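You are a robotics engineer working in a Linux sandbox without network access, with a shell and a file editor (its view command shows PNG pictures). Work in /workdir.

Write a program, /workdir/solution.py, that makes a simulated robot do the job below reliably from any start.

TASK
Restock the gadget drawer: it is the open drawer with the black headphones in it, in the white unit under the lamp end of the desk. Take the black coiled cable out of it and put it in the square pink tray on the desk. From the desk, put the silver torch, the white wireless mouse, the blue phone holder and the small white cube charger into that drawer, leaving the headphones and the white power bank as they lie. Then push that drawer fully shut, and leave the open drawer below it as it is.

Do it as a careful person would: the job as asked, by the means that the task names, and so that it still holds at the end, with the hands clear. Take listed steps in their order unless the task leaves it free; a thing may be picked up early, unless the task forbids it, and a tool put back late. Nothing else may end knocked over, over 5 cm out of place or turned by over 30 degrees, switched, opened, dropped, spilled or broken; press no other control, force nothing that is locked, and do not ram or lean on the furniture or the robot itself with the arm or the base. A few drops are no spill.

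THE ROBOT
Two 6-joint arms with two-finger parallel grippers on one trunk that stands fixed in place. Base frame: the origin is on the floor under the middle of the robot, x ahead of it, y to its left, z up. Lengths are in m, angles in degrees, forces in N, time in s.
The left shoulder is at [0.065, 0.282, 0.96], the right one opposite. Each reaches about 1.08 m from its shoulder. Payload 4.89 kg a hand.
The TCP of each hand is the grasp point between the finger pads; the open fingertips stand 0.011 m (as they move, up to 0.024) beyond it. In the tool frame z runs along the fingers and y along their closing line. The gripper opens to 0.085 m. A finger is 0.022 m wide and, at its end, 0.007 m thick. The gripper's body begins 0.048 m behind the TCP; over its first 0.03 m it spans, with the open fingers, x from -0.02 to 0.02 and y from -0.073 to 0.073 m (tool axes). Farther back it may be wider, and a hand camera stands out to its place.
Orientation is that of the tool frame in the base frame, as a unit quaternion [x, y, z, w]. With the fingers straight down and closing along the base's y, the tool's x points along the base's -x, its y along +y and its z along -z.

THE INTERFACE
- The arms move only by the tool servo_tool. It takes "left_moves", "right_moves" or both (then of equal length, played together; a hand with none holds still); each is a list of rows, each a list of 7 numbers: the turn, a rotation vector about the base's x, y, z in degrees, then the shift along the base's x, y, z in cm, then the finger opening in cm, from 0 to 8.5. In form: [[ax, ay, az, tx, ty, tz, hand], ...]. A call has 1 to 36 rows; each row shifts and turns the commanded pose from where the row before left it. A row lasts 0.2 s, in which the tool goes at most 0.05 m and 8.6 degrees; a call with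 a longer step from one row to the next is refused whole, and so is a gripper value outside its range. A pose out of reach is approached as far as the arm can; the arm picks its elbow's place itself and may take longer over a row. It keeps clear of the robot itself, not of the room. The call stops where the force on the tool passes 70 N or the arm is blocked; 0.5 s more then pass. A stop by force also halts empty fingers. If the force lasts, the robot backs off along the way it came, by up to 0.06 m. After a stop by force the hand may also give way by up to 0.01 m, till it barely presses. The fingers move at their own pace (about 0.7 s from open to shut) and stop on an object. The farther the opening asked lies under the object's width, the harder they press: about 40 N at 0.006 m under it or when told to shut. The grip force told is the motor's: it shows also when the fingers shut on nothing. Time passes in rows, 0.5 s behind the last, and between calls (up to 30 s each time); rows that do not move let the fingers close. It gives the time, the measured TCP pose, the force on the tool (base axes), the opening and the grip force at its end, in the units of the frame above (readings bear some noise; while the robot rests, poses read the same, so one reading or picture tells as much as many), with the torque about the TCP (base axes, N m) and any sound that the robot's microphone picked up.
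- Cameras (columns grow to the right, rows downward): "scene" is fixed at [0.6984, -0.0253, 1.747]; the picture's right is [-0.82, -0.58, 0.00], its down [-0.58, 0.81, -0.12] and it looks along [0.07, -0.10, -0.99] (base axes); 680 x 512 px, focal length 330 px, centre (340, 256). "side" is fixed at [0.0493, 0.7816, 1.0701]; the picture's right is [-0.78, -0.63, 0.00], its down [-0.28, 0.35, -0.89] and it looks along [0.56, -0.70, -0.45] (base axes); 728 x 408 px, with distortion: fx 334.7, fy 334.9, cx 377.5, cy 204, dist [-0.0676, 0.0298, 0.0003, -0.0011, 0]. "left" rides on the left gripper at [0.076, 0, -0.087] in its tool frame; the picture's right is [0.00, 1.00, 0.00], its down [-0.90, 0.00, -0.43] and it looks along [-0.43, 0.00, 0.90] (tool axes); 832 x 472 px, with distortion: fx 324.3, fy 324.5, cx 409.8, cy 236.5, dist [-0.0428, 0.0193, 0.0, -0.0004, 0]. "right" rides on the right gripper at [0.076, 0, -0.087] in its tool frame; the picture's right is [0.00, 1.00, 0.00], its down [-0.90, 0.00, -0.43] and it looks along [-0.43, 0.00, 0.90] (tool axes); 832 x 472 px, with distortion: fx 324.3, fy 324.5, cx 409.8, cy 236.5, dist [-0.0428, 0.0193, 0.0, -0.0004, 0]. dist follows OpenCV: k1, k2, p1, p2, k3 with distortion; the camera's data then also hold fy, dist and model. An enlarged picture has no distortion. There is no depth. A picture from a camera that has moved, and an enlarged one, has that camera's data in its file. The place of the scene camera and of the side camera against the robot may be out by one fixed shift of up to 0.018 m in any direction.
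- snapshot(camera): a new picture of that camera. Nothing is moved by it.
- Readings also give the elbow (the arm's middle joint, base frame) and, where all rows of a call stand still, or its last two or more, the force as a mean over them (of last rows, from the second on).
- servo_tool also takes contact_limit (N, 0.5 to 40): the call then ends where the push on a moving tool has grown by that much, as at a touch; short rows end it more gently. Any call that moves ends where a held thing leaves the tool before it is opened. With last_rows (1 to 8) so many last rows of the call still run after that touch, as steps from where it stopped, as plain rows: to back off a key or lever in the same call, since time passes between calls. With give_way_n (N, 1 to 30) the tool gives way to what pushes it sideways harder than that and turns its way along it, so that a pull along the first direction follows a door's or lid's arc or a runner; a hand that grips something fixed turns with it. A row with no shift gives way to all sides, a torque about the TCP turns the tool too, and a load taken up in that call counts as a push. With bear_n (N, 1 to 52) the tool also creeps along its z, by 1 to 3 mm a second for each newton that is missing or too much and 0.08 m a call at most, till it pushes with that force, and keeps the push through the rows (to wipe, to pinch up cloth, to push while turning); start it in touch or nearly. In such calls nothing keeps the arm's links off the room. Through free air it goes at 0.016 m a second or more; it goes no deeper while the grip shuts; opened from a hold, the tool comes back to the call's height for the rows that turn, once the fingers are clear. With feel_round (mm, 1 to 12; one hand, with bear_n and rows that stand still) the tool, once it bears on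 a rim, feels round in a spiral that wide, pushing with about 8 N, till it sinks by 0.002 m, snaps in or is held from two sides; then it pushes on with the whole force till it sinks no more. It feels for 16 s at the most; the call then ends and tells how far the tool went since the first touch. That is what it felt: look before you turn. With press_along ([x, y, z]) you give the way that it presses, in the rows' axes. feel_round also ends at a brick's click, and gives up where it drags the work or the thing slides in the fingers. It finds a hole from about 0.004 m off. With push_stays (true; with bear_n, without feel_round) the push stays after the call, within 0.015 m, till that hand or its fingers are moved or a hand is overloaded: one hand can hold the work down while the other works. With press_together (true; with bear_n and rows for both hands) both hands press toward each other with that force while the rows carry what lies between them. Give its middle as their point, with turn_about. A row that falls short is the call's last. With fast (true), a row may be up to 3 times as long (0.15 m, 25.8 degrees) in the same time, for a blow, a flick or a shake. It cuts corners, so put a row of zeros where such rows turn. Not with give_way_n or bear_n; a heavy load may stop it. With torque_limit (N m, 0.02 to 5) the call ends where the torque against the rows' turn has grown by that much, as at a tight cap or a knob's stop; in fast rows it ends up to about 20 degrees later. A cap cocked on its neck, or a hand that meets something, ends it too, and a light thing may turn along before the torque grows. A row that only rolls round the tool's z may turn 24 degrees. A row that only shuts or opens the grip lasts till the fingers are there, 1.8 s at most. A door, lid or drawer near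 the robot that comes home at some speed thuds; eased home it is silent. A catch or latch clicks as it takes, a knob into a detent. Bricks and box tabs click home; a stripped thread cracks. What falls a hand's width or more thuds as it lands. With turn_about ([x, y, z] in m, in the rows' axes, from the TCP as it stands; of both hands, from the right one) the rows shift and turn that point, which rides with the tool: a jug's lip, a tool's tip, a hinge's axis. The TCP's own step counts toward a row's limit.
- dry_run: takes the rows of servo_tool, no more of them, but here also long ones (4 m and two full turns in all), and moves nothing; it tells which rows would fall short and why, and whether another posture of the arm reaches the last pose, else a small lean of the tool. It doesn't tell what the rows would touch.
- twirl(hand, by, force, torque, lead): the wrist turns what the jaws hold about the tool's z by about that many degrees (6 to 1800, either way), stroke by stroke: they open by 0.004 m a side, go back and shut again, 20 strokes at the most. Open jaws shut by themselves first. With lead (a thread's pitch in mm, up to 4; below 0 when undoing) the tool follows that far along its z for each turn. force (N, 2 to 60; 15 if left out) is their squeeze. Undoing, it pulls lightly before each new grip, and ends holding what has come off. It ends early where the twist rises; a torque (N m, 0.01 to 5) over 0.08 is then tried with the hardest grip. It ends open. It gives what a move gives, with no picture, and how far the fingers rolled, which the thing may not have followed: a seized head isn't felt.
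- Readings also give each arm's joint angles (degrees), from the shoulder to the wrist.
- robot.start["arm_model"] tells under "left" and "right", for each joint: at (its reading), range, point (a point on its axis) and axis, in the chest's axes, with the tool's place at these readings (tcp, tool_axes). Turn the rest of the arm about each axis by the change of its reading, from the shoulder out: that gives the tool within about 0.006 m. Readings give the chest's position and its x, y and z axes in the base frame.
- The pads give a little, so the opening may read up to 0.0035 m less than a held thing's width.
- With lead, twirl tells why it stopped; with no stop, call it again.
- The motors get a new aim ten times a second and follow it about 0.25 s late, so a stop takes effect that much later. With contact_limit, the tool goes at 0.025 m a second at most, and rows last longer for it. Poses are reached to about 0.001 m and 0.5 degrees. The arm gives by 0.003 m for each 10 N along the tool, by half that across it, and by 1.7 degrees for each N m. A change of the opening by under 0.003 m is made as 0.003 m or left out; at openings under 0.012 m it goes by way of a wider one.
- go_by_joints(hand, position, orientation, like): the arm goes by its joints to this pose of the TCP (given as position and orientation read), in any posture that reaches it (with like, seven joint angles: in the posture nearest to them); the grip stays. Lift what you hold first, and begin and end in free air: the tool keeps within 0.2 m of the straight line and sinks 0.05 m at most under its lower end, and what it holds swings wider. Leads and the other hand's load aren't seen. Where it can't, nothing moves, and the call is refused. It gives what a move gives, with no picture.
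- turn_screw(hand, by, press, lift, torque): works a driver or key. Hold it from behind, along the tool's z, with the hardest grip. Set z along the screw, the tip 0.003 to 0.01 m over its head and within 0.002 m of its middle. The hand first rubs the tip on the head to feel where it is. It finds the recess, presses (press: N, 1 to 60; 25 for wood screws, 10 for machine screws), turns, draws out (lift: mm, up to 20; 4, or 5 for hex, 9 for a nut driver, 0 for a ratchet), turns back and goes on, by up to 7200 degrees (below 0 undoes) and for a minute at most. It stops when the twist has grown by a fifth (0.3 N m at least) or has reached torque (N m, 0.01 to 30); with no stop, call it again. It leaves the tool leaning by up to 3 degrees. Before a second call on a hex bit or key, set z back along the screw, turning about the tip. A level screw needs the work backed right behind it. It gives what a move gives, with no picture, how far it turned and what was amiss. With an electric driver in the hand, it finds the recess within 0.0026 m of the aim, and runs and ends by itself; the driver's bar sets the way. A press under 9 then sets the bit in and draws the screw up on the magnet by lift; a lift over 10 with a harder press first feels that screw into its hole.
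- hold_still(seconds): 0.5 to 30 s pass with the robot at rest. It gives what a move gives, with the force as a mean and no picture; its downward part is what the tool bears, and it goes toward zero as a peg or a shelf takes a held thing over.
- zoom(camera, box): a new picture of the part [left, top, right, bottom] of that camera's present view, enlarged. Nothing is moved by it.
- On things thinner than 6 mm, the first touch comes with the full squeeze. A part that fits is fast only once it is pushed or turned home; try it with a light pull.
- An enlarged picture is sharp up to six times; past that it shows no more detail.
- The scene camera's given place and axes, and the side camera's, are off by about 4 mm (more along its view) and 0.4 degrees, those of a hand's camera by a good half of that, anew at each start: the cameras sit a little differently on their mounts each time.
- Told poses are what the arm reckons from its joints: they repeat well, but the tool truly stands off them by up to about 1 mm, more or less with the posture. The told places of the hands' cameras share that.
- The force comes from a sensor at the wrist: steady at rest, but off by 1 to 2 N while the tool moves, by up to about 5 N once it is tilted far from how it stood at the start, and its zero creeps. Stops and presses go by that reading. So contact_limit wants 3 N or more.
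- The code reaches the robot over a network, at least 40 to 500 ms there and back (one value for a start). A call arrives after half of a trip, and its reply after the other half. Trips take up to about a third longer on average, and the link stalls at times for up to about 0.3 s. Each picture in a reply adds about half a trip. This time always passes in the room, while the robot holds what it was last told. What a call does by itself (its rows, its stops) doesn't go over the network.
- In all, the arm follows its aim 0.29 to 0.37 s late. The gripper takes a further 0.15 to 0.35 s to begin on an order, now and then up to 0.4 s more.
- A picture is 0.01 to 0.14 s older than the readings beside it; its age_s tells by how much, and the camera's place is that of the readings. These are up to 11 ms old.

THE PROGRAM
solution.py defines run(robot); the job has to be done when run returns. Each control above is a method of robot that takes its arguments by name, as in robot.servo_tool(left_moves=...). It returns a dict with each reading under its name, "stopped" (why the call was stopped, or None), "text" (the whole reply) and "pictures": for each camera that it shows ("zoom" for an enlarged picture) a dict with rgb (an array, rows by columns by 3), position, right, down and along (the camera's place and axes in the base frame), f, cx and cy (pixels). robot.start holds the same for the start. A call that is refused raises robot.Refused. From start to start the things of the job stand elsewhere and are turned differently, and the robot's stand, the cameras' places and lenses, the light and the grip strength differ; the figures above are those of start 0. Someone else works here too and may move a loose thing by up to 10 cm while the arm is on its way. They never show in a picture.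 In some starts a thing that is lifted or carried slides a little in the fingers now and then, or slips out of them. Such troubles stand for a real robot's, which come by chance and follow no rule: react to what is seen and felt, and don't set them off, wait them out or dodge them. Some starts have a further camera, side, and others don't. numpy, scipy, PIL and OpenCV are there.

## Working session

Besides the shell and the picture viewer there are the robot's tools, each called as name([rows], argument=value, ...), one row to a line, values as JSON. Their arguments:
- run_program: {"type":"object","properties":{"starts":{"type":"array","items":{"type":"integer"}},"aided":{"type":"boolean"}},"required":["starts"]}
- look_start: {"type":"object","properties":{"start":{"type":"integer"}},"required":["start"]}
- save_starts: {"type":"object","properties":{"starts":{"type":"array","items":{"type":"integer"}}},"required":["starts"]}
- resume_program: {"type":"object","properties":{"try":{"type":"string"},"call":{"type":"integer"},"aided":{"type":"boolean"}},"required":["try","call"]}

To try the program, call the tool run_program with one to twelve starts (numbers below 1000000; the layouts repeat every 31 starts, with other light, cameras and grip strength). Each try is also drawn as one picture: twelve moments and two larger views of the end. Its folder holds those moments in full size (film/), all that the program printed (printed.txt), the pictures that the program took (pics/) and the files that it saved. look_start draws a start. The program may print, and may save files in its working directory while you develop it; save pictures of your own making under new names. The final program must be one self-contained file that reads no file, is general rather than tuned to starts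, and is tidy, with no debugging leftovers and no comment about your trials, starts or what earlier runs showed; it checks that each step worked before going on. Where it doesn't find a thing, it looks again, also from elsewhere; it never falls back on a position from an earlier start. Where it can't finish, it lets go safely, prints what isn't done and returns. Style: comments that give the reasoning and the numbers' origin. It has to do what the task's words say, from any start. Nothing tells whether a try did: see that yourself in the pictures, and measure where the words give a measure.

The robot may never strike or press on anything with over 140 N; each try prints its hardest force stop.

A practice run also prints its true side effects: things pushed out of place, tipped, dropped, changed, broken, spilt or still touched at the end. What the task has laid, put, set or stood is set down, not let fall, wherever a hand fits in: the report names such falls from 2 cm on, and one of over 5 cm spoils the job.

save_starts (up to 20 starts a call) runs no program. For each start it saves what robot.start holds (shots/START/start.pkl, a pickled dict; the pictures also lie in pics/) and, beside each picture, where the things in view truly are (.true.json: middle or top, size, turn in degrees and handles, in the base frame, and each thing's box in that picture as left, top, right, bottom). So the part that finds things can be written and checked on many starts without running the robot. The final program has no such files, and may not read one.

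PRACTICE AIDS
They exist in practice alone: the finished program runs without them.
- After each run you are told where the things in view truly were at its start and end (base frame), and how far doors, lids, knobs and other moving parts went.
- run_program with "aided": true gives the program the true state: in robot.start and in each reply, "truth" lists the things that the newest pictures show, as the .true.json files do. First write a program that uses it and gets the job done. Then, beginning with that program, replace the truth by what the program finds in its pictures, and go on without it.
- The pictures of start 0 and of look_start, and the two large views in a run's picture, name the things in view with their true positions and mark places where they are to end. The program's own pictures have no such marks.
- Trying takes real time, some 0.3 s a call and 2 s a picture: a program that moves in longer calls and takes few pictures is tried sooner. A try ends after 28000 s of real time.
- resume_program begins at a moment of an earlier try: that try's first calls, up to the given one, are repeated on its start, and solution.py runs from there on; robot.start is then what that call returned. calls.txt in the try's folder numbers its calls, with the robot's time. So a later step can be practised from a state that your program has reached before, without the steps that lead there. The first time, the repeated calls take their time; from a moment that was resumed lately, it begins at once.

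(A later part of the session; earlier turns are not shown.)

```bash
cd /workdir; cat dev/p1_core.py
```

```text
"""Restocks the gadget drawer: the cable to the tray, four gadgets to the drawer, the drawer shut.

Only the hands' cameras are used: they are always there, and close up they place a thing to a
millimetre or two. Things are found by fitting their outlines and markings to the pictures, and
every move is planned against a height map of what has been seen. A thing is looked at again just
before the grasp and after it is set down; fingers and loads come down by touch. What has been moved
or has slipped is sought and taken anew, and what is boxed in is first dragged free. Only the left
arm reaches into the drawer, so the right arm passes things on by way of the desk.

Lengths are in metres, angles in degrees, forces in newtons.
"""
import collections
import itertools
from dataclasses import dataclass, field

import cv2
import numpy as np
from scipy.spatial.transform import Rotation

# ----------------------------------------------------------------------------------------------
# The furniture's own sizes, as measured on it. Where it stands is found in the pictures.
# The drawer's frame has its origin in the middle of the front's outer face, x into the unit.
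# ----------------------------------------------------------------------------------------------
DESK_Z = 0.734
DRAWER_Z = 0.287              # the drawer's floor
WALL_Z = 0.412                # top of its side walls
FRONT_Z = 0.430               # top of its front, beside the grip notch
FRONT_THICK = 0.016
INNER_HALF, OUTER_HALF, FRONT_HALF = 0.145, 0.157, 0.159
OVERHANG = 0.012              # of the desk's edge over the fronts of shut drawers
TRAY_HALF = np.array([0.075, 0.065])
TRAY_HEIGHT, TRAY_WALL, TRAY_FLOOR = 0.030, 0.004, 0.004

WIDE_OPEN = 0.085             # the grippers' largest opening
MOST_ROWS = 36                # in one call of servo_tool
STRIDE = 0.045                # of a row in free air: just under the 0.05 that a row may go


class Stuck(Exception):
    """A step cannot be done from the present state."""


class Lost(Stuck):
    """A thing is seen nowhere."""


class Slipped(Stuck):
    """A thing has left the fingers."""


# ----------------------------------------------------------------------------------------------
# Geometry. A pose is (x, y, z of the surface under the thing, yaw); a stance of a hand is
# (x, y, z, yaw, pitch, roll) with zero angles for fingers down and the camera on the robot's
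# side. Pitch turns about the closing line, so it keeps both pads flat on an upright side.
# ----------------------------------------------------------------------------------------------
FINGERS_DOWN = np.diag([-1.0, 1.0, -1.0])


def wrap(angle, period=360.0):
    return (angle + period / 2) % period - period / 2


def turned(xy, yaw):
    c, s = np.cos(np.radians(yaw)), np.sin(np.radians(yaw))
    xy = np.asarray(xy, float)
    return np.stack([c * xy[..., 0] - s * xy[..., 1], s * xy[..., 0] + c * xy[..., 1]], -1)


def to_world(pose, xy):
    pose = np.asarray(pose, float)
    return pose[..., :2] + turned(xy, pose[..., 3])


def to_local(pose, xy):
    return turned(np.asarray(xy, float)[..., :2] - pose[:2], -pose[3])


def at_height(xy, z):
    xy = np.asarray(xy, float)
    return np.concatenate([xy, np.broadcast_to(z, xy.shape[:-1])[..., None]], -1)


def rectangle(x0, x1, y0, y1):
    return np.array([[x0, y0], [x1, y0], [x1, y1], [x0, y1]], float)


def circle(x, y, radius, count=16):
    return np.array([x, y]) + turned([radius, 0.0], np.arange(count) * 360.0 / count)


def along_outline(corners, spacing):
    """Evenly spaced points round a polygon."""
    closed = np.vstack([corners, corners[:1]])
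    length = np.r_[0, np.cumsum(np.linalg.norm(np.diff(closed, axis=0), axis=1))]
    at = np.linspace(0, length[-1], max(8, int(length[-1] / spacing)), endpoint=False)
    return np.stack([np.interp(at, length, column) for column in closed.T], -1)


def grid(*ranges):
    return np.stack(np.meshgrid(*ranges, indexing="ij"), -1).reshape(-1, len(ranges))


def in_parts(function, rows, most=1500):
    """Applies a function to a long array part by part, which keeps its work small in memory."""
    return np.concatenate([function(part) for part in np.array_split(rows, 1 + len(rows) // most)])


def tool_axes(stance):
    angles = np.asarray(stance, float)[..., 3:] * [1, -1, 1]
    matrices = Rotation.from_euler("ZYX", angles.reshape(-1, 3), degrees=True).as_matrix()
    return (matrices @ FINGERS_DOWN).reshape(angles.shape[:-1] + (3, 3))


def raised(stance, by):
    return stance + np.array([0, 0, by, 0, 0, 0])


def backed(stance, by):
    """The stance drawn back along the fingers."""
    stance = np.array(stance, float)
    stance[..., :3] -= np.asarray(by)[..., None] * tool_axes(stance)[..., 2]
    return stance


def tip_reach(opening):
    """How far the fingertips stand beyond the TCP: 11 mm when open, 24 mm when shut."""
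    return np.interp(opening, [0, 0.035, 0.06, 0.085], [0.024, 0.023, 0.019, 0.011])


def hand_balls(opening):
    """The hand's outer shape as rows of x, y, z, radius in the tool frame.

    Finger, body and camera have the sizes of the robot's data; the links between finger and body,
    which swing out with the opening, are measured on the hand.
    """
    tip, half = tip_reach(opening), opening / 2
    link_y, link_z = 0.061 + 0.15 * opening, -0.058 - 0.25 * opening
    balls = []
    for side in (-1, 1):
        # Across a fingertip the points lie too close for the tray's thin wall to pass between.
        for out, back in [(0, 0), (0.0035, 0), (0.007, 0), (0.010, 0.006), (0.013, 0.006)]:
            balls += [[x, side * (half + out), tip - back, 0] for x in (-0.011, 0.0, 0.011)]
        for x in (-0.017, 0.0, 0.017):
            balls += [[x, side * (half + 0.032), tip - 0.043, 0], [x, side * link_y, link_z, 0]]
        # The camera stands out on one side of the gripper, a socket on the other.
        balls += [[x, side * 0.015, z, 0] for x, z in
                  [(0.066, -0.095), (0.089, -0.083), (0.101, -0.104), (-0.053, -0.084),
                   (0.02, -0.048), (-0.02, -0.048), (0.04, -0.078), (-0.04, -0.078)]]
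    balls += [[0, 0, z, 0.04] for z in (-0.118, -0.15, -0.18, -0.21, -0.25, -0.28)]
    return np.array(balls)


# ----------------------------------------------------------------------------------------------
# The things, as measured on them. Outlines are in each thing's own frame, x along its length.
# A hold's cost grows with its distance from the thing's middle, where it hangs most steadily.
# The slots share out the drawer's front half with room for the fingers between the things; where
# a slot is taken, the nearest free place is used.
# ----------------------------------------------------------------------------------------------
@dataclass
class Hold:
    """One way to take a thing: the point between the pads and the hand's yaw on the thing."""
    point: tuple
    turn: float
    width: float
    cost: float = 0.0


@dataclass
class Thing:
    title: str
    outline: np.ndarray
    height: float
    holds: list = field(default_factory=list)
    slot: tuple = None        # where it is best laid, along the drawer, in the drawer's frame
    most_roll: float = 0.0    # of the hand, with the upper fingertip still low on its side
    perch: Hold = None        # where the fingertips rest to drag it: off its keys, astride its top


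COIL_X, COIL_OUTER, COIL_INNER = -0.020, 0.0355, 0.0255          # the cable's middle and radii
CABLE, TORCH, MOUSE, HOLDER, CHARGER = "cable", "torch", "mouse", "holder", "charger"
TRAY, HEADPHONES, POWER_BANK, MUG, BOTTLE = "tray", "headphones", "power bank", "mug", "bottle"
GADGETS = (TORCH, MOUSE, HOLDER, CHARGER)
BYSTANDERS = (HEADPHONES, POWER_BANK, MUG, BOTTLE)       # only to be kept clear of


def mirrored(half_outline):
    """A whole outline, anticlockwise, from its left half listed from back to front."""
    half_outline = np.array(half_outline, float)
    return np.vstack([half_outline * [1, -1], half_outline[::-1]])


THINGS = {
    # The coil is pinched by its wall, one finger inside: that needs little room in a corner.
    CABLE: Thing("black coiled cable",
                 np.vstack([circle(COIL_X, 0, COIL_OUTER + 0.002)[2:-1],
                            [[0.067, -0.018], [0.067, 0.019]]]), 0.014,
                 [Hold((*(turned([0.030, 0], at) + [COIL_X, 0]), 0.008), at + 90, 0.013,
                       0.3 * abs(at) / 90 + 0.5 * (abs(at) == 60))
                  for at in (60, 90, 120, 150, 180, -150, -120, -90, -60)]),
    TORCH: Thing("silver torch",
                 mirrored([[-0.084, 0.015], [0.022, 0.015], [0.048, 0.022], [0.084, 0.022]]), 0.044,
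                 [Hold((0, 0, 0.022), 0, 0.030), Hold((-0.015, 0, 0.022), 0, 0.030, 1.5),
                  Hold((-0.035, 0, 0.022), 0, 0.030, 6.0)],
                 (0.125, 0.066), 21, Hold((-0.020, 0, 0.028), 0, 0.020)),
    MOUSE: Thing("white wireless mouse",
                 mirrored([[-0.053, 0.010], [-0.042, 0.024], [-0.020, 0.032], [0.036, 0.029],
                           [0.053, 0.017]]), 0.035,
                 [Hold((x, 0, 0.015), 0, 0.060, cost) for x, cost in [(-0.004, 0), (0.010, 2),
                                                                      (0.024, 5), (-0.018, 4)]],
                 (0.238, 0.0), 14, Hold((-0.016, 0, 0.031), 0, 0.030)),
    HOLDER: Thing("blue phone holder",
                  mirrored([[-0.0295, 0.009], [-0.017, 0.023], [0.017, 0.023], [0.0295, 0.009]]),
                  0.023,
                  [Hold((0, 0, 0.012), 0, 0.046), Hold((0, 0, 0.012), 90, 0.059, 0.6)],
                  (0.125, 0.004), 14, Hold((0, 0, 0.023), 0, 0.016)),
    CHARGER: Thing("small white cube charger",
                   mirrored([[-0.0225, 0.007], [-0.0075, 0.014], [0.0225, 0.014]]), 0.026,
                   [Hold((0.0075, 0, 0.013), 0, 0.028), Hold((0, 0, 0.013), 90, 0.045, 2.5)],
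                   (0.235, -0.075), 14, Hold((0.0075, 0, 0.026), 0, 0.012)),
    TRAY: Thing("pink tray", rectangle(-1, 1, -1, 1) * TRAY_HALF, TRAY_HEIGHT),
    HEADPHONES: Thing("black headphones",
                      mirrored([[0.0, 0.0], [0.0, 0.048], [-0.092, 0.048], [-0.092, 0.083],
                                [0.04, 0.083], [0.092, 0.03]]), 0.075),
    POWER_BANK: Thing("white power bank", rectangle(-0.070, 0.070, -0.034, 0.034), 0.017),
    MUG: Thing("mug", circle(0, 0, 0.048), 0.097),
    BOTTLE: Thing("bottle", circle(0, 0, 0.040), 0.217),
}


# ----------------------------------------------------------------------------------------------
# Free space
# ----------------------------------------------------------------------------------------------
class HeightMap:
    """The room as seen from above: every cell is solid up to its height.

    Whatever is clear at one height is then clear above it too, so a hand that fits at the
    bottom of a vertical move fits all the way.
    """
    CELL = 0.002
    ORIGIN = np.array([0.1, -0.9])        # with the shape, all that the arms reach of the room
    SHAPE = (650, 800)

    def __init__(self):
        self.height = np.full(self.SHAPE, DRAWER_Z, np.float32)      # no hand goes any lower
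        self.levels = self.distances = None

    def cells(self, xy):
        index = np.rint((xy[..., :2] - self.ORIGIN) / self.CELL).astype(int)
        return tuple(np.clip(index[..., k], 0, self.SHAPE[k] - 1) for k in (0, 1))

    def add_mask(self, mask, top):
        self.height[mask] = np.maximum(self.height[mask], top)

    def add(self, pose, outline, top):
        corners = (to_world(pose, outline) - self.ORIGIN)[:, ::-1] / self.CELL
        mask = np.zeros(self.SHAPE, np.uint8)
        cv2.fillPoly(mask, [np.rint(corners * 16).astype(np.int32)], 1, shift=4)
        self.add_mask(mask > 0, top)

    def clearance(self, points):
        """Sideways distance from each point to the nearest solid that reaches its height."""
        if self.levels is None:
            self.levels = np.unique(self.height)
            # In half cells, as bytes; the last layer is for points over everything.
            self.distances = np.full((len(self.levels) + 1, *self.SHAPE), 255, np.uint8)
            for layer, level in zip(self.distances, self.levels):
                free = (self.height < level).astype(np.uint8)
                cells = cv2.distanceTransform(free, cv2.DIST_L2, 5)
                layer[:] = cv2.convertScaleAbs(cells.clip(0, 200), alpha=2)
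        level = np.searchsorted(self.levels, points[..., 2])
        return self.distances[(level, *self.cells(points))] * (self.CELL / 2)


# ----------------------------------------------------------------------------------------------
# One arm: its reach, and how it is moved
# ----------------------------------------------------------------------------------------------
class Arm:
    """The lengths of its links are taken from the model that the robot gives of itself."""

    def __init__(self, name, link):
        self.name, self.link = name, link
        self.opening = WIDE_OPEN
        model = link.robot.start["arm_model"][name]
        point, axis = np.array(model["point"]), np.array(model["axis"])
        across = axis[1]

        def in_plane(a, b):
            return np.linalg.norm(np.cross(a - b, across))

        self.shoulder = point[0] + link.robot.start["chest position"]
        self.upper, self.fore = in_plane(point[3], point[1]), in_plane(point[4], point[3])
        self.offset = (point[6] - point[0]) @ across
        self.wrist = abs((point[6] - point[5]) @ axis[5])
        self.tool = abs((np.array(model["tcp"]) - point[5]) @ axis[6])

    def reading(self, key):
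        return self.link.state[f"{self.name}_{key}"]

    @property
    def stance(self):
        axes = Rotation.from_quat(self.reading("orientation")).as_matrix()
        angles = Rotation.from_matrix(axes @ FINGERS_DOWN).as_euler("ZYX", degrees=True)
        return self.unwound(np.r_[self.reading("position"), angles * [1, -1, 1]])

    def posture(self, stances):
        """Solves the arm, elbow up as it starts, for an array of stances.

        Returns a cost that grows toward the end of its reach (infinite beyond it or a joint's
        range), balls round its wrist and forearm, and its heading.
        """
        axes = tool_axes(stances)
        fingers = axes[..., 2]
        centre = stances[..., :3] - self.tool * fingers
        x, y, _ = np.moveaxis(centre - self.shoulder, -1, 0)
        heading = np.arctan2(y, x) - np.arcsin(np.clip(self.offset / np.hypot(x, y), -1, 1))
        out = np.stack([np.cos(heading), np.sin(heading), 0 * heading], -1)
        across = np.cross([0, 0, 1], out)
        link = np.cross(fingers, across)
        link /= np.linalg.norm(link, axis=-1, keepdims=True)
        knuckle = centre - self.wrist * link
        wrist = knuckle - self.offset * across
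        radial, rise = ((wrist - self.shoulder) * out).sum(-1), wrist[..., 2] - self.shoulder[2]
        cos_bend = ((radial ** 2 + rise ** 2 - self.upper ** 2 - self.fore ** 2)
                    / (2 * self.upper * self.fore))
        bend = np.arccos(np.clip(cos_bend, -1, 1))
        lift = np.arctan2(radial, rise) - np.arctan2(self.fore * np.sin(bend),
                                                     self.upper + self.fore * np.cos(bend))
        elbow = self.shoulder + self.upper * (np.sin(lift)[..., None] * out
                                              + np.cos(lift)[..., None] * [0, 0, 1])
        flex = lift + bend + np.arctan2(link[..., 2], (link * out).sum(-1))
        spin = np.arccos(np.clip(-(axes[..., 0] * link).sum(-1), -1, 1))
        lift, bend, flex, spin = np.degrees([lift, bend, flex, spin])
        balls = np.stack([(centre + knuckle) / 2, knuckle, (knuckle + wrist) / 2, wrist,
                          0.75 * wrist + 0.25 * elbow, (wrist + elbow) / 2, elbow], -2)
        # The limits keep some degrees off the ends of the joints' ranges, and the wrist off the
        # plate that the arms stand on.
        at_plate = ((balls[..., 0] < np.interp(balls[..., 2], [0.64, 0.70], [0.16, 0.235]))
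                    & (abs(balls[..., 2] - 0.78) < 0.135))
        fits = ((bend > 11) & (bend < 158) & (lift < 109) & (flex < 255) & (spin < 168)
                & ~at_plate[..., :4].any(-1))
        cost = (np.maximum(0, 32 - bend) / 10) ** 2 + (np.maximum(0, spin - 100) / 60) ** 2
        return np.where(fits, cost, np.inf), balls, np.degrees(heading)

    def unwound(self, stance):
        """The same stance with the yaw that the last joint reaches without passing its stop."""
        heading = self.posture(stance)[2]
        stance = stance.copy()
        stance[..., 3] = heading + wrap(stance[..., 3] - heading)
        return stance

    def within_reach(self, stance):
        """The stance, drawn toward the shoulder if the arm would be at full stretch."""
        inward = np.r_[self.shoulder[:2] - stance[:2], np.zeros(4)]
        stances = stance + np.linspace(0, 0.15, 16)[:, None] * inward
        return stances[np.argmax(self.posture(stances)[0] < 1.5)]

    def room(self, world, stances, opening, load=None, headroom=0.002):
        """Cost of the postures, and the least clearance of hand, wrist and load in each."""
        cost, links, _ = self.posture(stances)
        room = np.zeros(cost.shape)
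        fits = np.isfinite(cost)
        balls = hand_balls(opening)
        if load is not None:
            balls = np.vstack([balls, np.c_[load, np.zeros(len(load))]])
        chosen = stances[fits]
        points = chosen[:, None, :3] + balls[:, :3] @ np.swapaxes(tool_axes(chosen), -1, -2)
        points = np.concatenate([points, links[fits]], 1)
        radius = np.r_[balls[:, 3], np.full(links.shape[-2], 0.06)]      # over the links' girth
        points[..., 2] -= radius + headroom
        room[fits] = (world.clearance(points) - radius).min(-1, initial=1.0)
        return cost, room

    def rows(self, path, step):
        """Rows for servo_tool through the stances of a path, easing in and out of each leg.

        A row goes one step at most, and turns by 8 of the 8.6 degrees that it may.
        """
        stances = [path[0]]
        for a, b in zip(path, path[1:]):
            size = max(np.linalg.norm(b[:3] - a[:3]) / step, np.abs(b[3:] - a[3:]).sum() / 8.0)
            if size > 0.02:
                easing = [0.4] if size > 1.5 else []
                count = max(1, int(np.ceil(size - 2 * sum(easing))))
                share = np.cumsum(easing + [1.0] * count + easing)
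                stances += [a + (b - a) * part for part in share / share[-1]]
        stances = np.array(stances if len(stances) > 1 else stances * 2)
        axes = tool_axes(stances)
        turns = Rotation.from_matrix(axes[1:] @ np.swapaxes(axes[:-1], 1, 2))
        return np.c_[turns.as_rotvec(degrees=True), np.diff(stances[:, :3], axis=0) * 100,
                     np.full(len(turns), self.opening * 100)].tolist()

    def can_follow(self, path):
        """Asks the robot itself, which knows its own body better than the model above."""
        rows = self.rows(path, STRIDE)
        if len(rows) > MOST_ROWS:
            rows = self.merged(rows, int(np.ceil(len(rows) / MOST_ROWS)))
        reply = self.link.robot.dry_run(**{f"{self.name}_moves": rows})
        return "fall short" not in reply["text"]

    @staticmethod
    def merged(rows, count):
        """Every so many rows as one: a dry run takes long rows, but no more of them."""
        result = []
        for first in range(0, len(rows), count):
            part = np.array(rows[first:first + count])
            turn = Rotation.identity()
            for row in part:
                turn = Rotation.from_rotvec(row[:3], degrees=True) * turn
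            result.append([*turn.as_rotvec(degrees=True), *part[:, 3:6].sum(0), part[-1, 6]])
        return np.array(result).tolist()

    def follow(self, path, step=STRIDE, **options):
        """Moves through the stances. False if the robot stopped or fell short on the way."""
        rows = self.rows([self.stance] + [self.unwound(stance) for stance in path], step)
        for first in range(0, len(rows), MOST_ROWS):
            moves = {f"{self.name}_moves": rows[first:first + MOST_ROWS]}
            reply = self.link.servo(**moves, **options)
            if reply["stopped"] or "out of reach" in reply["text"]:
                return False
        return True

    def set_opening(self, opening):
        self.opening = float(np.clip(opening, 0, WIDE_OPEN))
        self.link.servo(**{f"{self.name}_moves": [[0, 0, 0, 0, 0, 0, self.opening * 100]]})

    def grips(self):
        """Whether the fingers press on something. Shut, they also press on each other."""
        return self.reading("gripper_force") > 2 and self.reading("gripper_width") > 0.003


class Link:
    """The robot, with its latest readings."""

    def __init__(self, robot):
        self.robot, self.state = robot, robot.start

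    def servo(self, **arguments):
        self.state = self.robot.servo_tool(**arguments)
        return self.state
```

```bash
cd /workdir; cat dev/p3_plan.py; cat dev/aid.py; cat dev/sum3.py; cat dev/ed.py
```

```text
# ----------------------------------------------------------------------------------------------
# Planning: how to take a thing, where to lay it, and the way between. Costs share one scale, on
# which 1 is a slight drawback: a lean of 25 degrees, 8 mm of clearance, 4 cm off a slot.
# ----------------------------------------------------------------------------------------------
HOVER = 0.12                  # from here the hand's camera sees all of the thing under it
TIP_GAP = 0.0025              # left under the fingertips: just over the error of heights and poses
LEAST_ROOM = 0.002            # one cell of the height map
CLUTTER_HEIGHT = 0.022        # taken for pens, notes and whatever else lies on the desk
RELEASE = 0.012               # the fingers open by this much to let go: 6 mm clear on each side
SPARES = (0.024, 0.017, 0.011)            # opening over a thing's width, by the room beside it
PITCHES = np.arange(-35, 36, 7)           # leaning farther, the hand's camera nears the surface
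DRAG = 10.0                   # cost of dragging a thing first: that of a tight and rolled grasp
ABOVE = 0.055                 # a load comes straight down from here, just over the tallest gadget


class Room:
    """What the pictures have shown so far."""

    def __init__(self):
        self.drawer = None    # the drawer's frame
        self.desk = None      # the same axes, at the desk's edge
        self.poses = {}
        self.set_down = set()     # things that a hand set down where they lie
        self.clutter = np.zeros(HeightMap.SHAPE, bool)            # all other things on the desk

    def surface(self, z):
        """The frame of the desk or of the drawer, and the ranges in it where things can lie."""
        if z < DESK_Z:
            last = to_local(self.drawer, self.desk)[0] + 0.04    # seen at a slant under the desk
            return self.drawer, (0.025, last), (-0.135, 0.135)
        return self.desk, (-0.01, 0.35), (-0.95, 0.19)       # as far as the arms reach

    def floor_at(self, pose):
        """The height of what lies under a pose: drawer floor, desk or tray floor."""
        if pose[2] < DESK_Z:
            return DRAWER_Z
        in_tray = TRAY in self.poses and (abs(to_local(self.poses[TRAY], pose)) < TRAY_HALF).all()
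        return DESK_Z + TRAY_FLOOR * in_tray

    def heights(self, without=None, clutter=True):
        world = HeightMap()
        if clutter:
            world.add_mask(self.clutter, DESK_Z + CLUTTER_HEIGHT)
        world.add(self.desk, rectangle(0, 1, -2, 2), DESK_Z)
        world.add(self.drawer, rectangle(0, FRONT_THICK, -FRONT_HALF, FRONT_HALF), FRONT_Z)
        for side in (-1, 1):
            world.add(self.drawer, rectangle(0, 1, side * INNER_HALF, side * OUTER_HALF), WALL_Z)
        for name, pose in self.poses.items():
            thing = THINGS[name]
            if name == TRAY and without != TRAY:
                inner = thing.outline - np.sign(thing.outline) * TRAY_WALL
                world.add(pose, np.vstack([thing.outline, thing.outline[:1], inner, inner[:1]]),
                          pose[2] + thing.height)
            elif name != without:
                world.add(pose, thing.outline, pose[2] + thing.height)
        return world

    def is_home(self, name):
        """Whether the thing was last seen lying wholly on the floor of its place."""
        pose = self.poses.get(name)
        if pose is None:
            return False
        outline = to_world(pose, THINGS[name].outline)
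        if name == CABLE:
            return (TRAY in self.poses and DESK_Z <= pose[2] < DESK_Z + 2 * TRAY_FLOOR
                    and (abs(to_local(self.poses[TRAY], outline)) < TRAY_HALF).all())
        x, y = to_local(self.drawer, outline).T
        return pose[2] < DRAWER_Z + 0.005 and x.min() > 0 and abs(y).max() < OUTER_HALF


def tightness(room):
    """Cost of little clearance: none from 12 mm on, well over what the cameras may be out by."""
    return np.where(room < LEAST_ROOM, np.inf, (np.maximum(0, 0.012 - room) / 0.004) ** 2)


@dataclass
class Grasp:
    name: str
    pose: np.ndarray          # of the thing when the hand has this stance
    stance: np.ndarray
    width: float
    opening: float
    cost: float
    drag_to: np.ndarray = None            # set if the fingertips only rest on top, to drag it there

    @property
    def level(self):
        """The stance without its roll: the pads stand the thing square between them."""
        return self.stance * [1, 1, 1, 1, 1, 0]

    def stances_for(self, poses):
        """The stances that bring the held thing to these poses."""
        poses = np.asarray(poses, float)
        stances = np.tile(self.level, poses.shape[:-1] + (1,))
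        stances[..., :2] = to_world(poses, to_local(self.pose, self.stance))
        stances[..., 2:4] += poses[..., 2:4] - self.pose[2:4]
        return stances

    def pose_at(self, stance):
        """Where the held thing is when the hand has another stance."""
        pose = self.pose + (stance - self.stance)[..., :4]
        pose[..., :2] = stance[..., :2] - turned(to_local(self.pose, self.stance), pose[..., 3])
        return pose

    @property
    def load(self):
        """The thing's outline in the tool frame, as high as the fingertips."""
        outline = to_world(self.pose, along_outline(THINGS[self.name].outline, 0.008))
        points = at_height(outline, self.pose[2] + TIP_GAP)
        return (points - self.stance[:3]) @ tool_axes(self.level)


def grasps(arm, name, pose, world, each=3):
    """The best few ways to take the thing by each hold and from each side, cheapest first.

    The fingertips go as low as they can, which gives the pads the most of the thing to hold.
    """
    thing, found = THINGS[name], []
    rolls = np.arange(-thing.most_roll, thing.most_roll + 1, 7)
    for hold, flip in itertools.product(thing.holds, (0, 180)):
        angles = grid([pose[3] + hold.turn + flip], PITCHES, rolls)
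        point = np.r_[to_world(pose, hold.point[:2]), pose[2] + hold.point[2]]
        aims = np.c_[np.tile(point, (len(angles), 1)), angles]
        up = tool_axes(aims)[:, 2]
        options = []
        for spare in SPARES:
            opening = min(hold.width + spare, WIDE_OPEN)
            tips = np.vstack([hand_balls(opening), hand_balls(hold.width)])[:, :3]
            lowest = hold.point[2] + (up @ tips.T).min(1)
            stances = backed(aims, (lowest - TIP_GAP) / up[:, 2])
            way_in = [backed(stances, by) for by in (0, 0.015, 0.03, HOVER)]
            cost, room = arm.room(world, np.stack(way_in + [raised(stances, 0.04)]), opening)
            room[0] = np.minimum(room[0], 2 * arm.room(world, stances, hold.width)[1])
            cost = (cost.max(0) + tightness(room.min(0)) + tightness(spare / 2) + hold.cost
                    + (angles[:, 1] / 25) ** 2 + (3 * angles[:, 2] / max(thing.most_roll, 1)) ** 2)
            options.append((cost, stances, np.full(len(cost), opening)))
        cost, stances, opening = map(np.concatenate, zip(*options))
        pitches = set()
        for k in np.argsort(cost)[:np.isfinite(cost).sum()]:
            # Other pitches matter later, in reaching the place where the thing is laid.
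            if all(abs(stances[k, 4] - pitch) > 10 for pitch in pitches) and len(pitches) < each:
                pitches.add(stances[k, 4])
                found.append(Grasp(name, pose, stances[k], hold.width, opening[k], cost[k]))
    return sorted(found, key=lambda grasp: grasp.cost)


def takings(arm, name, poses, world):
    """A quick cost of taking the thing at each of many poses, by its best hold and without roll."""
    hold = THINGS[name].holds[0]
    points = at_height(to_world(poses, hold.point[:2]),
                       poses[:, 2] + tip_reach(hold.width) + TIP_GAP)
    cost = np.full(len(poses), np.inf)
    for flip, pitch in itertools.product((0, 180), PITCHES[1::2]):
        leaning = np.tile([pitch, 0], (len(poses), 1))
        stances = np.c_[points, poses[:, 3] + hold.turn + flip, leaning]
        posture, room = arm.room(world, stances, min(hold.width + SPARES[0], WIDE_OPEN))
        cost = np.minimum(cost, posture + tightness(room) + (pitch / 25) ** 2)
    return cost


def drags(arm, name, pose, room, world):
    """Ways to draw a boxed-in thing straight out to where the fingers fit round it."""
    thing, perch = THINGS[name], THINGS[name].perch
    shifts = np.vstack([circle(0, 0, length, 24) for length in (0, 0.02, 0.035, 0.05, 0.07, 0.1)])
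    ways = pose + np.linspace(0, 1, 21)[:, None, None] * np.c_[shifts, 0 * shifts]
    # It may lie against what boxes it in, so its outline is taken 3 mm smaller.
    outline = along_outline(thing.outline - 0.003 * np.sign(thing.outline), 0.004)
    swept = at_height(to_world(ways[..., None, :], outline), pose[2] + TRAY_FLOOR / 2)
    inward = to_local(room.surface(pose[2])[0], ways[-1])[:, 0]
    taking = takings(arm, name, ways[-1], world)
    # Nothing else is pushed along, the desk's edge comes no nearer, and there is a clear gain.
    useful = ((world.clearance(swept) > 0).all((0, 2)) & (inward >= min(inward[0], 0.06))
              & (taking < min(taking[0], DRAG) - 2))
    ways, cost = ways[::4, useful], (DRAG + taking + np.linalg.norm(shifts, axis=1) / 0.03)[useful]
    point = np.r_[to_world(pose, perch.point[:2]), pose[2] + perch.point[2]]
    found = []
    for flip, pitch in itertools.product((0, 180), PITCHES[1::2]):
        stance = backed(np.r_[point, pose[3] + flip, pitch, 0], tip_reach(perch.width))
        drag = Grasp(name, pose, stance, perch.width, perch.width, 0.0)
        posture, space = arm.room(world, drag.stances_for(ways), perch.width, headroom=0.0)
        way_in = arm.room(world, backed(stance, HOVER)[None], WIDE_OPEN)
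        total = (cost + posture.max(0) + tightness(space.min(0)) + (pitch / 15) ** 2
                 + way_in[0] + tightness(way_in[1]))
        if np.isfinite(total).any():
            drag.cost, drag.drag_to = total.min(), ways[-1, total.argmin()]
            found.append(drag)
    return found


def lookouts(arms, pose, world):
    """For each arm that reaches, the stance for a close picture of a place; the easier first."""
    angles = grid(np.arange(0, 360, 30), PITCHES, [0])
    stances = backed(np.c_[np.tile(pose[:3] + [0, 0, 0.025], (len(angles), 1)), angles], HOVER)
    awkward = (angles[:, 1] / 25) ** 2 + abs(wrap(angles[:, 0])) / 180
    costs = np.array([cost + tightness(room - 0.015) + awkward
                      for cost, room in (arm.room(world, stances, WIDE_OPEN) for arm in arms)])
    return [(arms[k], stances[costs[k].argmin()])
            for k in np.argsort(costs.min(1)) if np.isfinite(costs[k]).any()]


def free_poses(name, frame, local, world, cost, most=1200):
    """Of poses given in a frame, those where the thing has room, with their costs."""
    poses = np.c_[to_world(frame, local[:, :2]), np.full(len(local), frame[2]),
                  local[:, 2] + frame[3]]
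    outline = along_outline(THINGS[name].outline, 0.008)
    points, z = np.vstack([outline, outline[::3] / 2]), frame[2] + TRAY_FLOOR / 2

    def least_room(some):
        return world.clearance(at_height(to_world(some[:, None], points), z)).min(1)

    room = in_parts(least_room, poses)
    cost = cost + tightness(room) - 20 * np.minimum(room, 0.025)
    best = np.argsort(cost)[:min(most, np.isfinite(cost).sum())]
    return poses[best], cost[best]


def home_poses(name, room, world):
    """Where the thing can lie in the tray or the drawer."""
    if name == CABLE:
        steps = np.arange(-0.02, 0.0201, 0.002)
        local = grid(steps, steps, np.arange(0, 360, 6.0))
        tray = room.poses[TRAY] + [0, 0, TRAY_FLOOR, 0]
        return free_poses(name, tray, local, world, 0.0)
    # Lying along the drawer's travel, the torch cannot roll when the drawer is pushed.
    local = grid(np.arange(0.04, 0.32, 0.006), np.arange(-0.12, 0.121, 0.006), [0, 90, 180, 270])
    cost = (np.linalg.norm(local[:, :2] - THINGS[name].slot, axis=1) / 0.04
            + (local[:, 2] % 180 > 0) * {TORCH: 5.0, MOUSE: 1.0}.get(name, 0.0))
    # Should the torch come late, few places are long enough for it: its strip is kept free.
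    if name != TORCH and not room.is_home(TORCH):
        strip = THINGS[TORCH].outline.max(0) + 0.03
        cost = cost + 6.0 * (abs(local[:, :2] - THINGS[TORCH].slot) < strip).all(1)
    return free_poses(name, room.drawer, local, world, cost)


def relay_poses(name, room, world, giver, taker):
    """Free places on the desk where one arm can lay the thing and the other can take it."""
    local = grid(np.arange(0.03, 0.26, 0.01), np.arange(-0.55, 0.1, 0.01), np.arange(0, 360, 20.0))
    outline = turned(THINGS[name].outline, local[:, 2:])
    local = local[local[:, 0] + outline[..., 0].min(1) > 0.012]          # all of it on the desk
    places = to_world(room.desk, local[:, :2])
    reach = np.max([np.linalg.norm(places - arm.shoulder[:2], axis=1) for arm in (giver, taker)], 0)
    # Best well within the reach of both, and not so near the edge that a slip would go over it.
    cost = np.maximum(0, reach - 0.85) / 0.04 + np.maximum(0, 0.08 - local[:, 0]) / 0.03
    poses, cost = free_poses(name, room.desk, local, world, cost, 600)
    cost = cost + takings(taker, name, poses, world)
    best = np.argsort(cost)[:np.isfinite(cost).sum()]
    return poses[best], cost[best]


def placings(arm, grasp, targets, world):
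    """Cost of laying the held thing at each of the target poses."""
    poses, cost = targets
    stances = grasp.stances_for(poses)
    posture, room = arm.room(world, np.stack([stances, raised(stances, 0.07)]),
                             grasp.width + RELEASE)
    return cost + posture.max(0) + tightness(room.min(0))


def routes(arm, room, start, goal, loaded):
    """Ways from one stance to another, the lowest first: up, across and down.

    At the levels tried, a load passes over the pens, the tray and the gadgets in turn, and an
    empty hand over the gadgets, the mug and the bottle. The hand leaves and enters the drawer in
    a shaft far enough out for the wrist to pass the desk's edge, and crosses the edge over the
    drawer, so a load is never over the floor.
    """
    start, goal = arm.unwound(start), arm.unwound(goal)
    levels = (0.79, 0.815, 0.85, 0.92, 1.02)[0 if loaded else 2:]
    over_walls = FRONT_Z + 0.09           # room for a load under the fingertips

    def at(stance, z, xy=None):
        return np.r_[stance[:2] if xy is None else xy, z, stance[3:]]

    low = [stance[2] < DESK_Z for stance in (start, goal)]
    if all(low):
        yield [start, goal]
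        for z in (DRAWER_Z + 0.09, DRAWER_Z + 0.13, DRAWER_Z + 0.17, over_walls):
            yield [start, at(start, max(start[2], z)), at(goal, max(goal[2], z)), goal]
    # (how far out from the desk, share of the rise that is straight up). A slanting rise is for
    # a hand so near the robot that its wrist would meet the plate on the way up.
    shafts = [(None, 1)] + [(0.21, 1), (0.16, 1), (0.12, 1), (0.21, 0.3)] * any(low)
    for level, (out, straight) in itertools.product(levels, shafts):
        legs = []
        for stance, is_low in zip((start, goal), low):
            if is_low:
                shaft = stance[:2] if out is None else to_world(room.desk, [-out, 0.03])
                z = max(stance[2], over_walls)
                legs.append([stance, raised(stance, straight * (z - stance[2])),
                             at(stance, z, shaft), at(stance, level, shaft)])
            else:
                rise = max(0.0, level - stance[2])
                legs.append([stance, backed(stance, rise / -tool_axes(stance)[2, 2])])
        a, b = legs[0][-1], legs[1][-1]
        middle = (a + b) / 2
        x, y = to_local(room.desk, middle)
        passes = [(max(x, 0.1), y), (x, y), (min(x, 0.06), y), (x + 0.06, y)]
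        if any(low):
            y = to_local(room.desk, b if low[0] else a)[1]
            passes = [(x, np.clip(y, -side, side))
                      for x, side in [(0.06, 0.06), (0.1, 0.06), (0.03, 0.08), (0.0, 0.09)]]
        # Upright, or nearer its shoulder, a hand can turn where it would else lack the reach.
        if not loaded:
            passes.append(to_local(room.desk, 0.8 * middle[:2] + 0.2 * arm.shoulder[:2]))
        for leaning, place in itertools.product((1, 0), passes):
            via = np.r_[to_world(room.desk, place), middle[2:4], middle[4:] * leaning]
            yield legs[0] + [via] + legs[1][::-1]


def sampled(path, spacing):
    """Stances along a path. A degree counts as the 2.5 mm that it moves the gripper's body."""
    stances = [path[0]]
    for a, b in zip(path, path[1:]):
        count = 1 + int((np.linalg.norm(b[:3] - a[:3]) + np.abs(b - a)[3:].sum() / 400) / spacing)
        stances += list(np.linspace(a, b, count + 1)[1:])
    return np.array(stances[1:])


def is_clear(arm, world, path, opening, load=None):
    """Whether all of a path is in reach, with 15 mm round the hand once it is on its way."""
    stances = sampled(path, 0.015)
    cost, room = arm.room(world, stances, opening, load, headroom=0.015)
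    # Straight over its ends the way is as free as the ends are, and those are checked apart.
    at_ends = np.any([(np.linalg.norm(stances[:, :2] - end[:2], axis=1) < 0.02)
                      & (abs(stances[:, 3:] - end[3:]).sum(1) < 6) & (stances[:, 2] < end[2] + 0.15)
                      for end in (path[0], path[-1])], 0)
    # A hand may stand just outside the model's cautious limits, and still has to get away.
    setting_out = np.linalg.norm(stances[:, :3] - path[0][:3], axis=1) < 0.02
    least = 0.015
    if load is None:          # from a tight place, it need only gain 3 mm of room with every step
        least = np.minimum(least, room[0] + 0.003 * (np.cumsum(~at_ends) - 1))
    return (setting_out | np.isfinite(cost) & (at_ends | (room >= least))).all()


def hazard(room, world, path, load):
    """Cost of a way for a load that may slip: its height, and its length over things or floor."""
    stances = sampled(path, 0.015)
    stances = stances[stances[:, 2] > DESK_Z]
    if not len(stances):
        return 0.0
    points = stances[:, None, :3] + load @ np.swapaxes(tool_axes(stances), -1, -2)
    over_things = (world.clearance(at_height(points[..., :2], DESK_Z + 0.005)) < 0.008).any(1)
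    x, y = to_local(room.desk, stances).T
    over_floor = (x < 0.03) & (abs(y) > 0.11)
    return 0.1 * over_things.sum() + 0.4 * over_floor.sum() + 30 * (stances[:, 2].max() - DESK_Z)


def route(arm, room, world, start, goal, held=None, accept=lambda path: True):
    """The first clear way. A load is carried low, and where it can be over the bare desk."""
    opening, load = (held.width, held.load) if held else (arm.opening, None)
    paths = routes(arm, room, start, goal, loaded=held is not None)
    if held:
        paths = sorted(paths, key=lambda path: hazard(room, world, path, load))
    return next((path for path in paths
                 if is_clear(arm, world, path, opening, load) and accept(path)), None)


def transfers(arm, name, pose, targets, world):
    """(cost, grasp, target) for moving a thing with one arm, cheapest first."""
    found = []
    for grasp in grasps(arm, name, pose, world):
        # A hand that has come to look keeps its stance unless another is clearly better.
        turn = abs(arm.unwound(grasp.stance) - arm.stance)[3:].sum()
        cost = grasp.cost + min(turn / 30, 1.5)
        if not len(targets[0]) or found and cost + targets[1][0] > min(found)[0] + 3:
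            continue
        costs = cost + placings(arm, grasp, targets, world)
        if np.isfinite(costs.min()):
            found.append((costs.min(), len(found), grasp, targets[0][costs.argmin()]))
    return [(cost, grasp, target) for cost, _, grasp, target in sorted(found)]


def lifted(arm, grasp, world):
    """The stance just after the pick: up, and a little away from whatever the thing lay against."""
    shifts = np.vstack([[0, 0], circle(0, 0, 0.006, 8)])
    stances = raised(grasp.stance, 0.006) + np.c_[shifts, np.zeros((len(shifts), 4))]
    cost, room = arm.room(world, stances, grasp.width, grasp.load)
    return stances[np.argmin(cost - 1000 * np.minimum(room, 0.006))]


# ============================ dev only: logging and truth ============================
import pickle as _pk, sys as _sys
_print = print; _trace_file = open('trace.txt', 'w'); _servo_file = open('servo.txt', 'w')
def print(*a):
    _print(*a, file=_trace_file, flush=True)
    t = ' '.join(map(str, a))
    if not t.startswith(('[', ' ', 'drawer')): _print(t)
np.set_printoptions(suppress=True, linewidth=200, precision=4)
_N = {CABLE:'coiled cable',TORCH:'torch',MOUSE:'white wireless mouse',HOLDER:'blue phone holder',CHARGER:'small white charger',TRAY:'pink tray',MUG:'mug',BOTTLE:'water bottle',HEADPHONES:'headphones',POWER_BANK:'power bank'}
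def _things(reply):
    t = reply.get('truth')
    if t is None: return {}
    t = t['things'] if isinstance(t, dict) else t
    return {x['name']: x for x in t if 'centre' in x}
def _pose(T, name):
    t = T.get(_N[name])
    if t is None: return None
    yaw = t['yaw'] + {TRAY: 90, POWER_BANK: 90, HEADPHONES: 90}.get(name, 0)
    z = t['foot_top_z'][0]
    for s in (DRAWER_Z, DESK_Z, DESK_Z + TRAY_FLOOR):
        if abs(z - s) < 0.0021: z = s
    return np.array([*t['centre'][:2], z, yaw], float)

class _Robot:
    """counts calls, keeps the last snapshot's truth"""
    def __init__(s, robot):
        s._r, s.start, s.Refused, s.n, s.last = robot, robot.start, robot.Refused, 0, None
    def __getattr__(s, k):
        f = getattr(s._r, k)
        def call(**a):
            s.n += 1
            r = f(**a); s.last = r
            if k == 'servo_tool':
                h = 'left' if 'left_moves' in a else 'right'
                _print(s.n, r['clock'], h, r[h+'_position'], 'F', r[h+'_force'], 'w', r[h+'_gripper_width'], r[h+'_gripper_force'], 'ask', round(a[h+'_moves'][-1][6], 1), 'rows', len(a[h+'_moves']), (r['stopped'] or '')[:70], file=_servo_file, flush=True)
            if k == 'servo_tool' and (r['stopped'] and 'as much as was asked' not in r['stopped'] or 'heard' in r['text'] or 'out of reach' in r['text']):
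                h = 'left' if 'left_moves' in a else 'right'
                print(f'   [{s.n}] t={r["clock"]} {h} at', r[h+'_position'], 'F', r[h+'_force'], 'w', r[h+'_gripper_width'], '|', str(r['stopped'])[:95], [l for l in r['text'].split('\n') if 'heard' in l or 'out of reach' in l])
            if k == 'dry_run' and 'fall short' in r['text']: print(f'   [{s.n}] dry:', r['text'][:200].replace('\n', ' '))
            return r
        return call

_LOG = []
_look0 = Eyes.look
def _look(self, arm):
    view = _look0(self, arm); held = _sys._getframe(1).f_locals.get('held') if _sys._getframe(1).f_code.co_name == 'lay' else None
    rb = self.link.robot
    view.T = _things(rb.last)
    f = _sys._getframe(1); chain = []
    while f and len(chain) < 3:
        chain.append(f.f_code.co_name); f = f.f_back
    names = [v for v in (_sys._getframe(1).f_locals.get('name'), getattr(_sys._getframe(1).f_locals.get('held'), 'name', None)) if v]
    _LOG.append(dict(n=rb.n, arm=arm.name, chain=chain, name=names[0] if names else None, truth=view.T, stance=arm.stance, width=arm.reading('gripper_width'),
        held=None if held is None else dict(name=held.name, pose=held.pose.copy(), stance=held.stance.copy(), width=held.width),
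        state={k: v for k, v in self.link.state.items() if k not in ('pictures', 'truth', 'text', 'arm_model')},
        poses={k: v.copy() for k, v in self.room.poses.items()}, drawer=self.room.drawer, desk=self.room.desk))
    return view
Eyes.look = _look

def _trace(cls, name, show=lambda r: ''):
    f = getattr(cls, name)
    def g(self, *a, **k):
        r = f(self, *a, **k)
        print(f'[{self.link.robot.n}] t={self.link.state["clock"]} {name}', *[x for x in a if isinstance(x, str)], show(r))
        return r
    setattr(cls, name, g)
_g = lambda r: f'{r[0].name} stance {r[1].stance[:3].round(3)} {r[1].stance[3:].round()} open {r[1].opening:.3f} w {r[1].width} cost {r[1].cost:.1f} gripw {r[0].reading("gripper_width")}' + ('' if r[1].drag_to is None else f' DRAG {(r[1].drag_to - r[1].pose)[:2].round(3)}')
_trace(Job, 'approach', _g); _trace(Job, 'shut_drawer'); _trace(Job, 'drag')
_take0 = Job.take
def _take(self, arm, grasp):
    _take0(self, arm, grasp)
    print(f'[{self.link.robot.n}] t={self.link.state["clock"]} take {grasp.name}', _g((arm, grasp)))
Job.take = _take


_note0 = Eyes.note
def _note(self, name, pose, rating, margin=0.0):
    if _AID and margin and _sys._getframe(1).f_code.co_name == 'survey': margin = 9
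    ok = _note0(self, name, pose, rating, margin)
    T = {}
    for l in _LOG[-6:]: T.update(l['truth'])
    p = _pose(T, name)
    print('      note', _sys._getframe(1).f_code.co_name, name, None if pose is None else pose.round(3), f'{rating:.2f}', 'ok' if ok else 'REJECTED',
          *([] if p is None or pose is None else ['err', np.r_[(pose - p)[:3] * 1000, wrap(pose[3] - p[3], LOOKS[name].period)].round(1)]))
    return ok
Eyes.note = _note
_trace(Eyes, 'still_there', str); _trace(Eyes, 'drawer_gap', str); _trace(Eyes, 'find_furniture', str)
_rel0 = Job.release
def _rel(self, arm, held, target):
    print('      release', held.name, target.round(3), 'early', round(arm.stance[2] - held.stances_for(target)[2], 4))
    return _rel0(self, arm, held, target)
Job.release = _rel

_run0 = run
def run(robot):
    try:
        _run0(_Robot(robot))
    finally:
        _pk.dump(_LOG, open('log.pkl', 'wb'))
import sys,glob,re,numpy as np
for r in sorted(glob.glob(f'/workdir/runs/{sys.argv[1]}*')):
    try: T=open(r+'/trace.txt').read().split('\n')
    except: print(r,'no trace'); continue
    out=[]
    for l in T:
        m=re.search(r'err \[(.*)\]',l); e=np.array(m.group(1).split(),float) if m else np.zeros(4)
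        odd=('REJECTED' in l or 'False' in l or l.startswith(('Trouble','Giving','Not')) or 'refresh' in l and abs(e).max()>4 or (abs(e)>[4.5,4.5,2,6]).any() and ' mug ' not in l
             or l.startswith('   [') and 'thud' not in l or 'thud' in l and not re.search(r', 0\.3[56]\d*\]',l))
        m=re.search(r'early (\S+)',l)
        if m and abs(float(m.group(1)))>.011: odd=True
        m=re.search(r' w (\S+) cost (\S+) gripw (\S+)',l)
        if m and (abs(float(m.group(1))-float(m.group(3)))>.0035 or float(m.group(2))>6): odd=True
        if ' approach ' in l and 'DRAG' not in l: odd=False
        if 'DRAG' in l: odd=True
        if odd: out.append('   '+re.sub(r'\s+',' ',l)[:150])
    print(r.split('/')[-1],T[-2:][0][:60]); print('\n'.join(out)) if out else 0
import os; os.chdir('/workdir/dev')
def sub(p,a,b):
    s=open(p).read(); assert s.count(a)==1,(p,a,s.count(a)); open(p,'w').write(s.replace(a,b))
def between(p,a,b,new):
    s=open(p).read(); i=s.index(a); j=s.index(b,i) if b else len(s); open(p,'w').write(s[:i]+new+s[j:])
```

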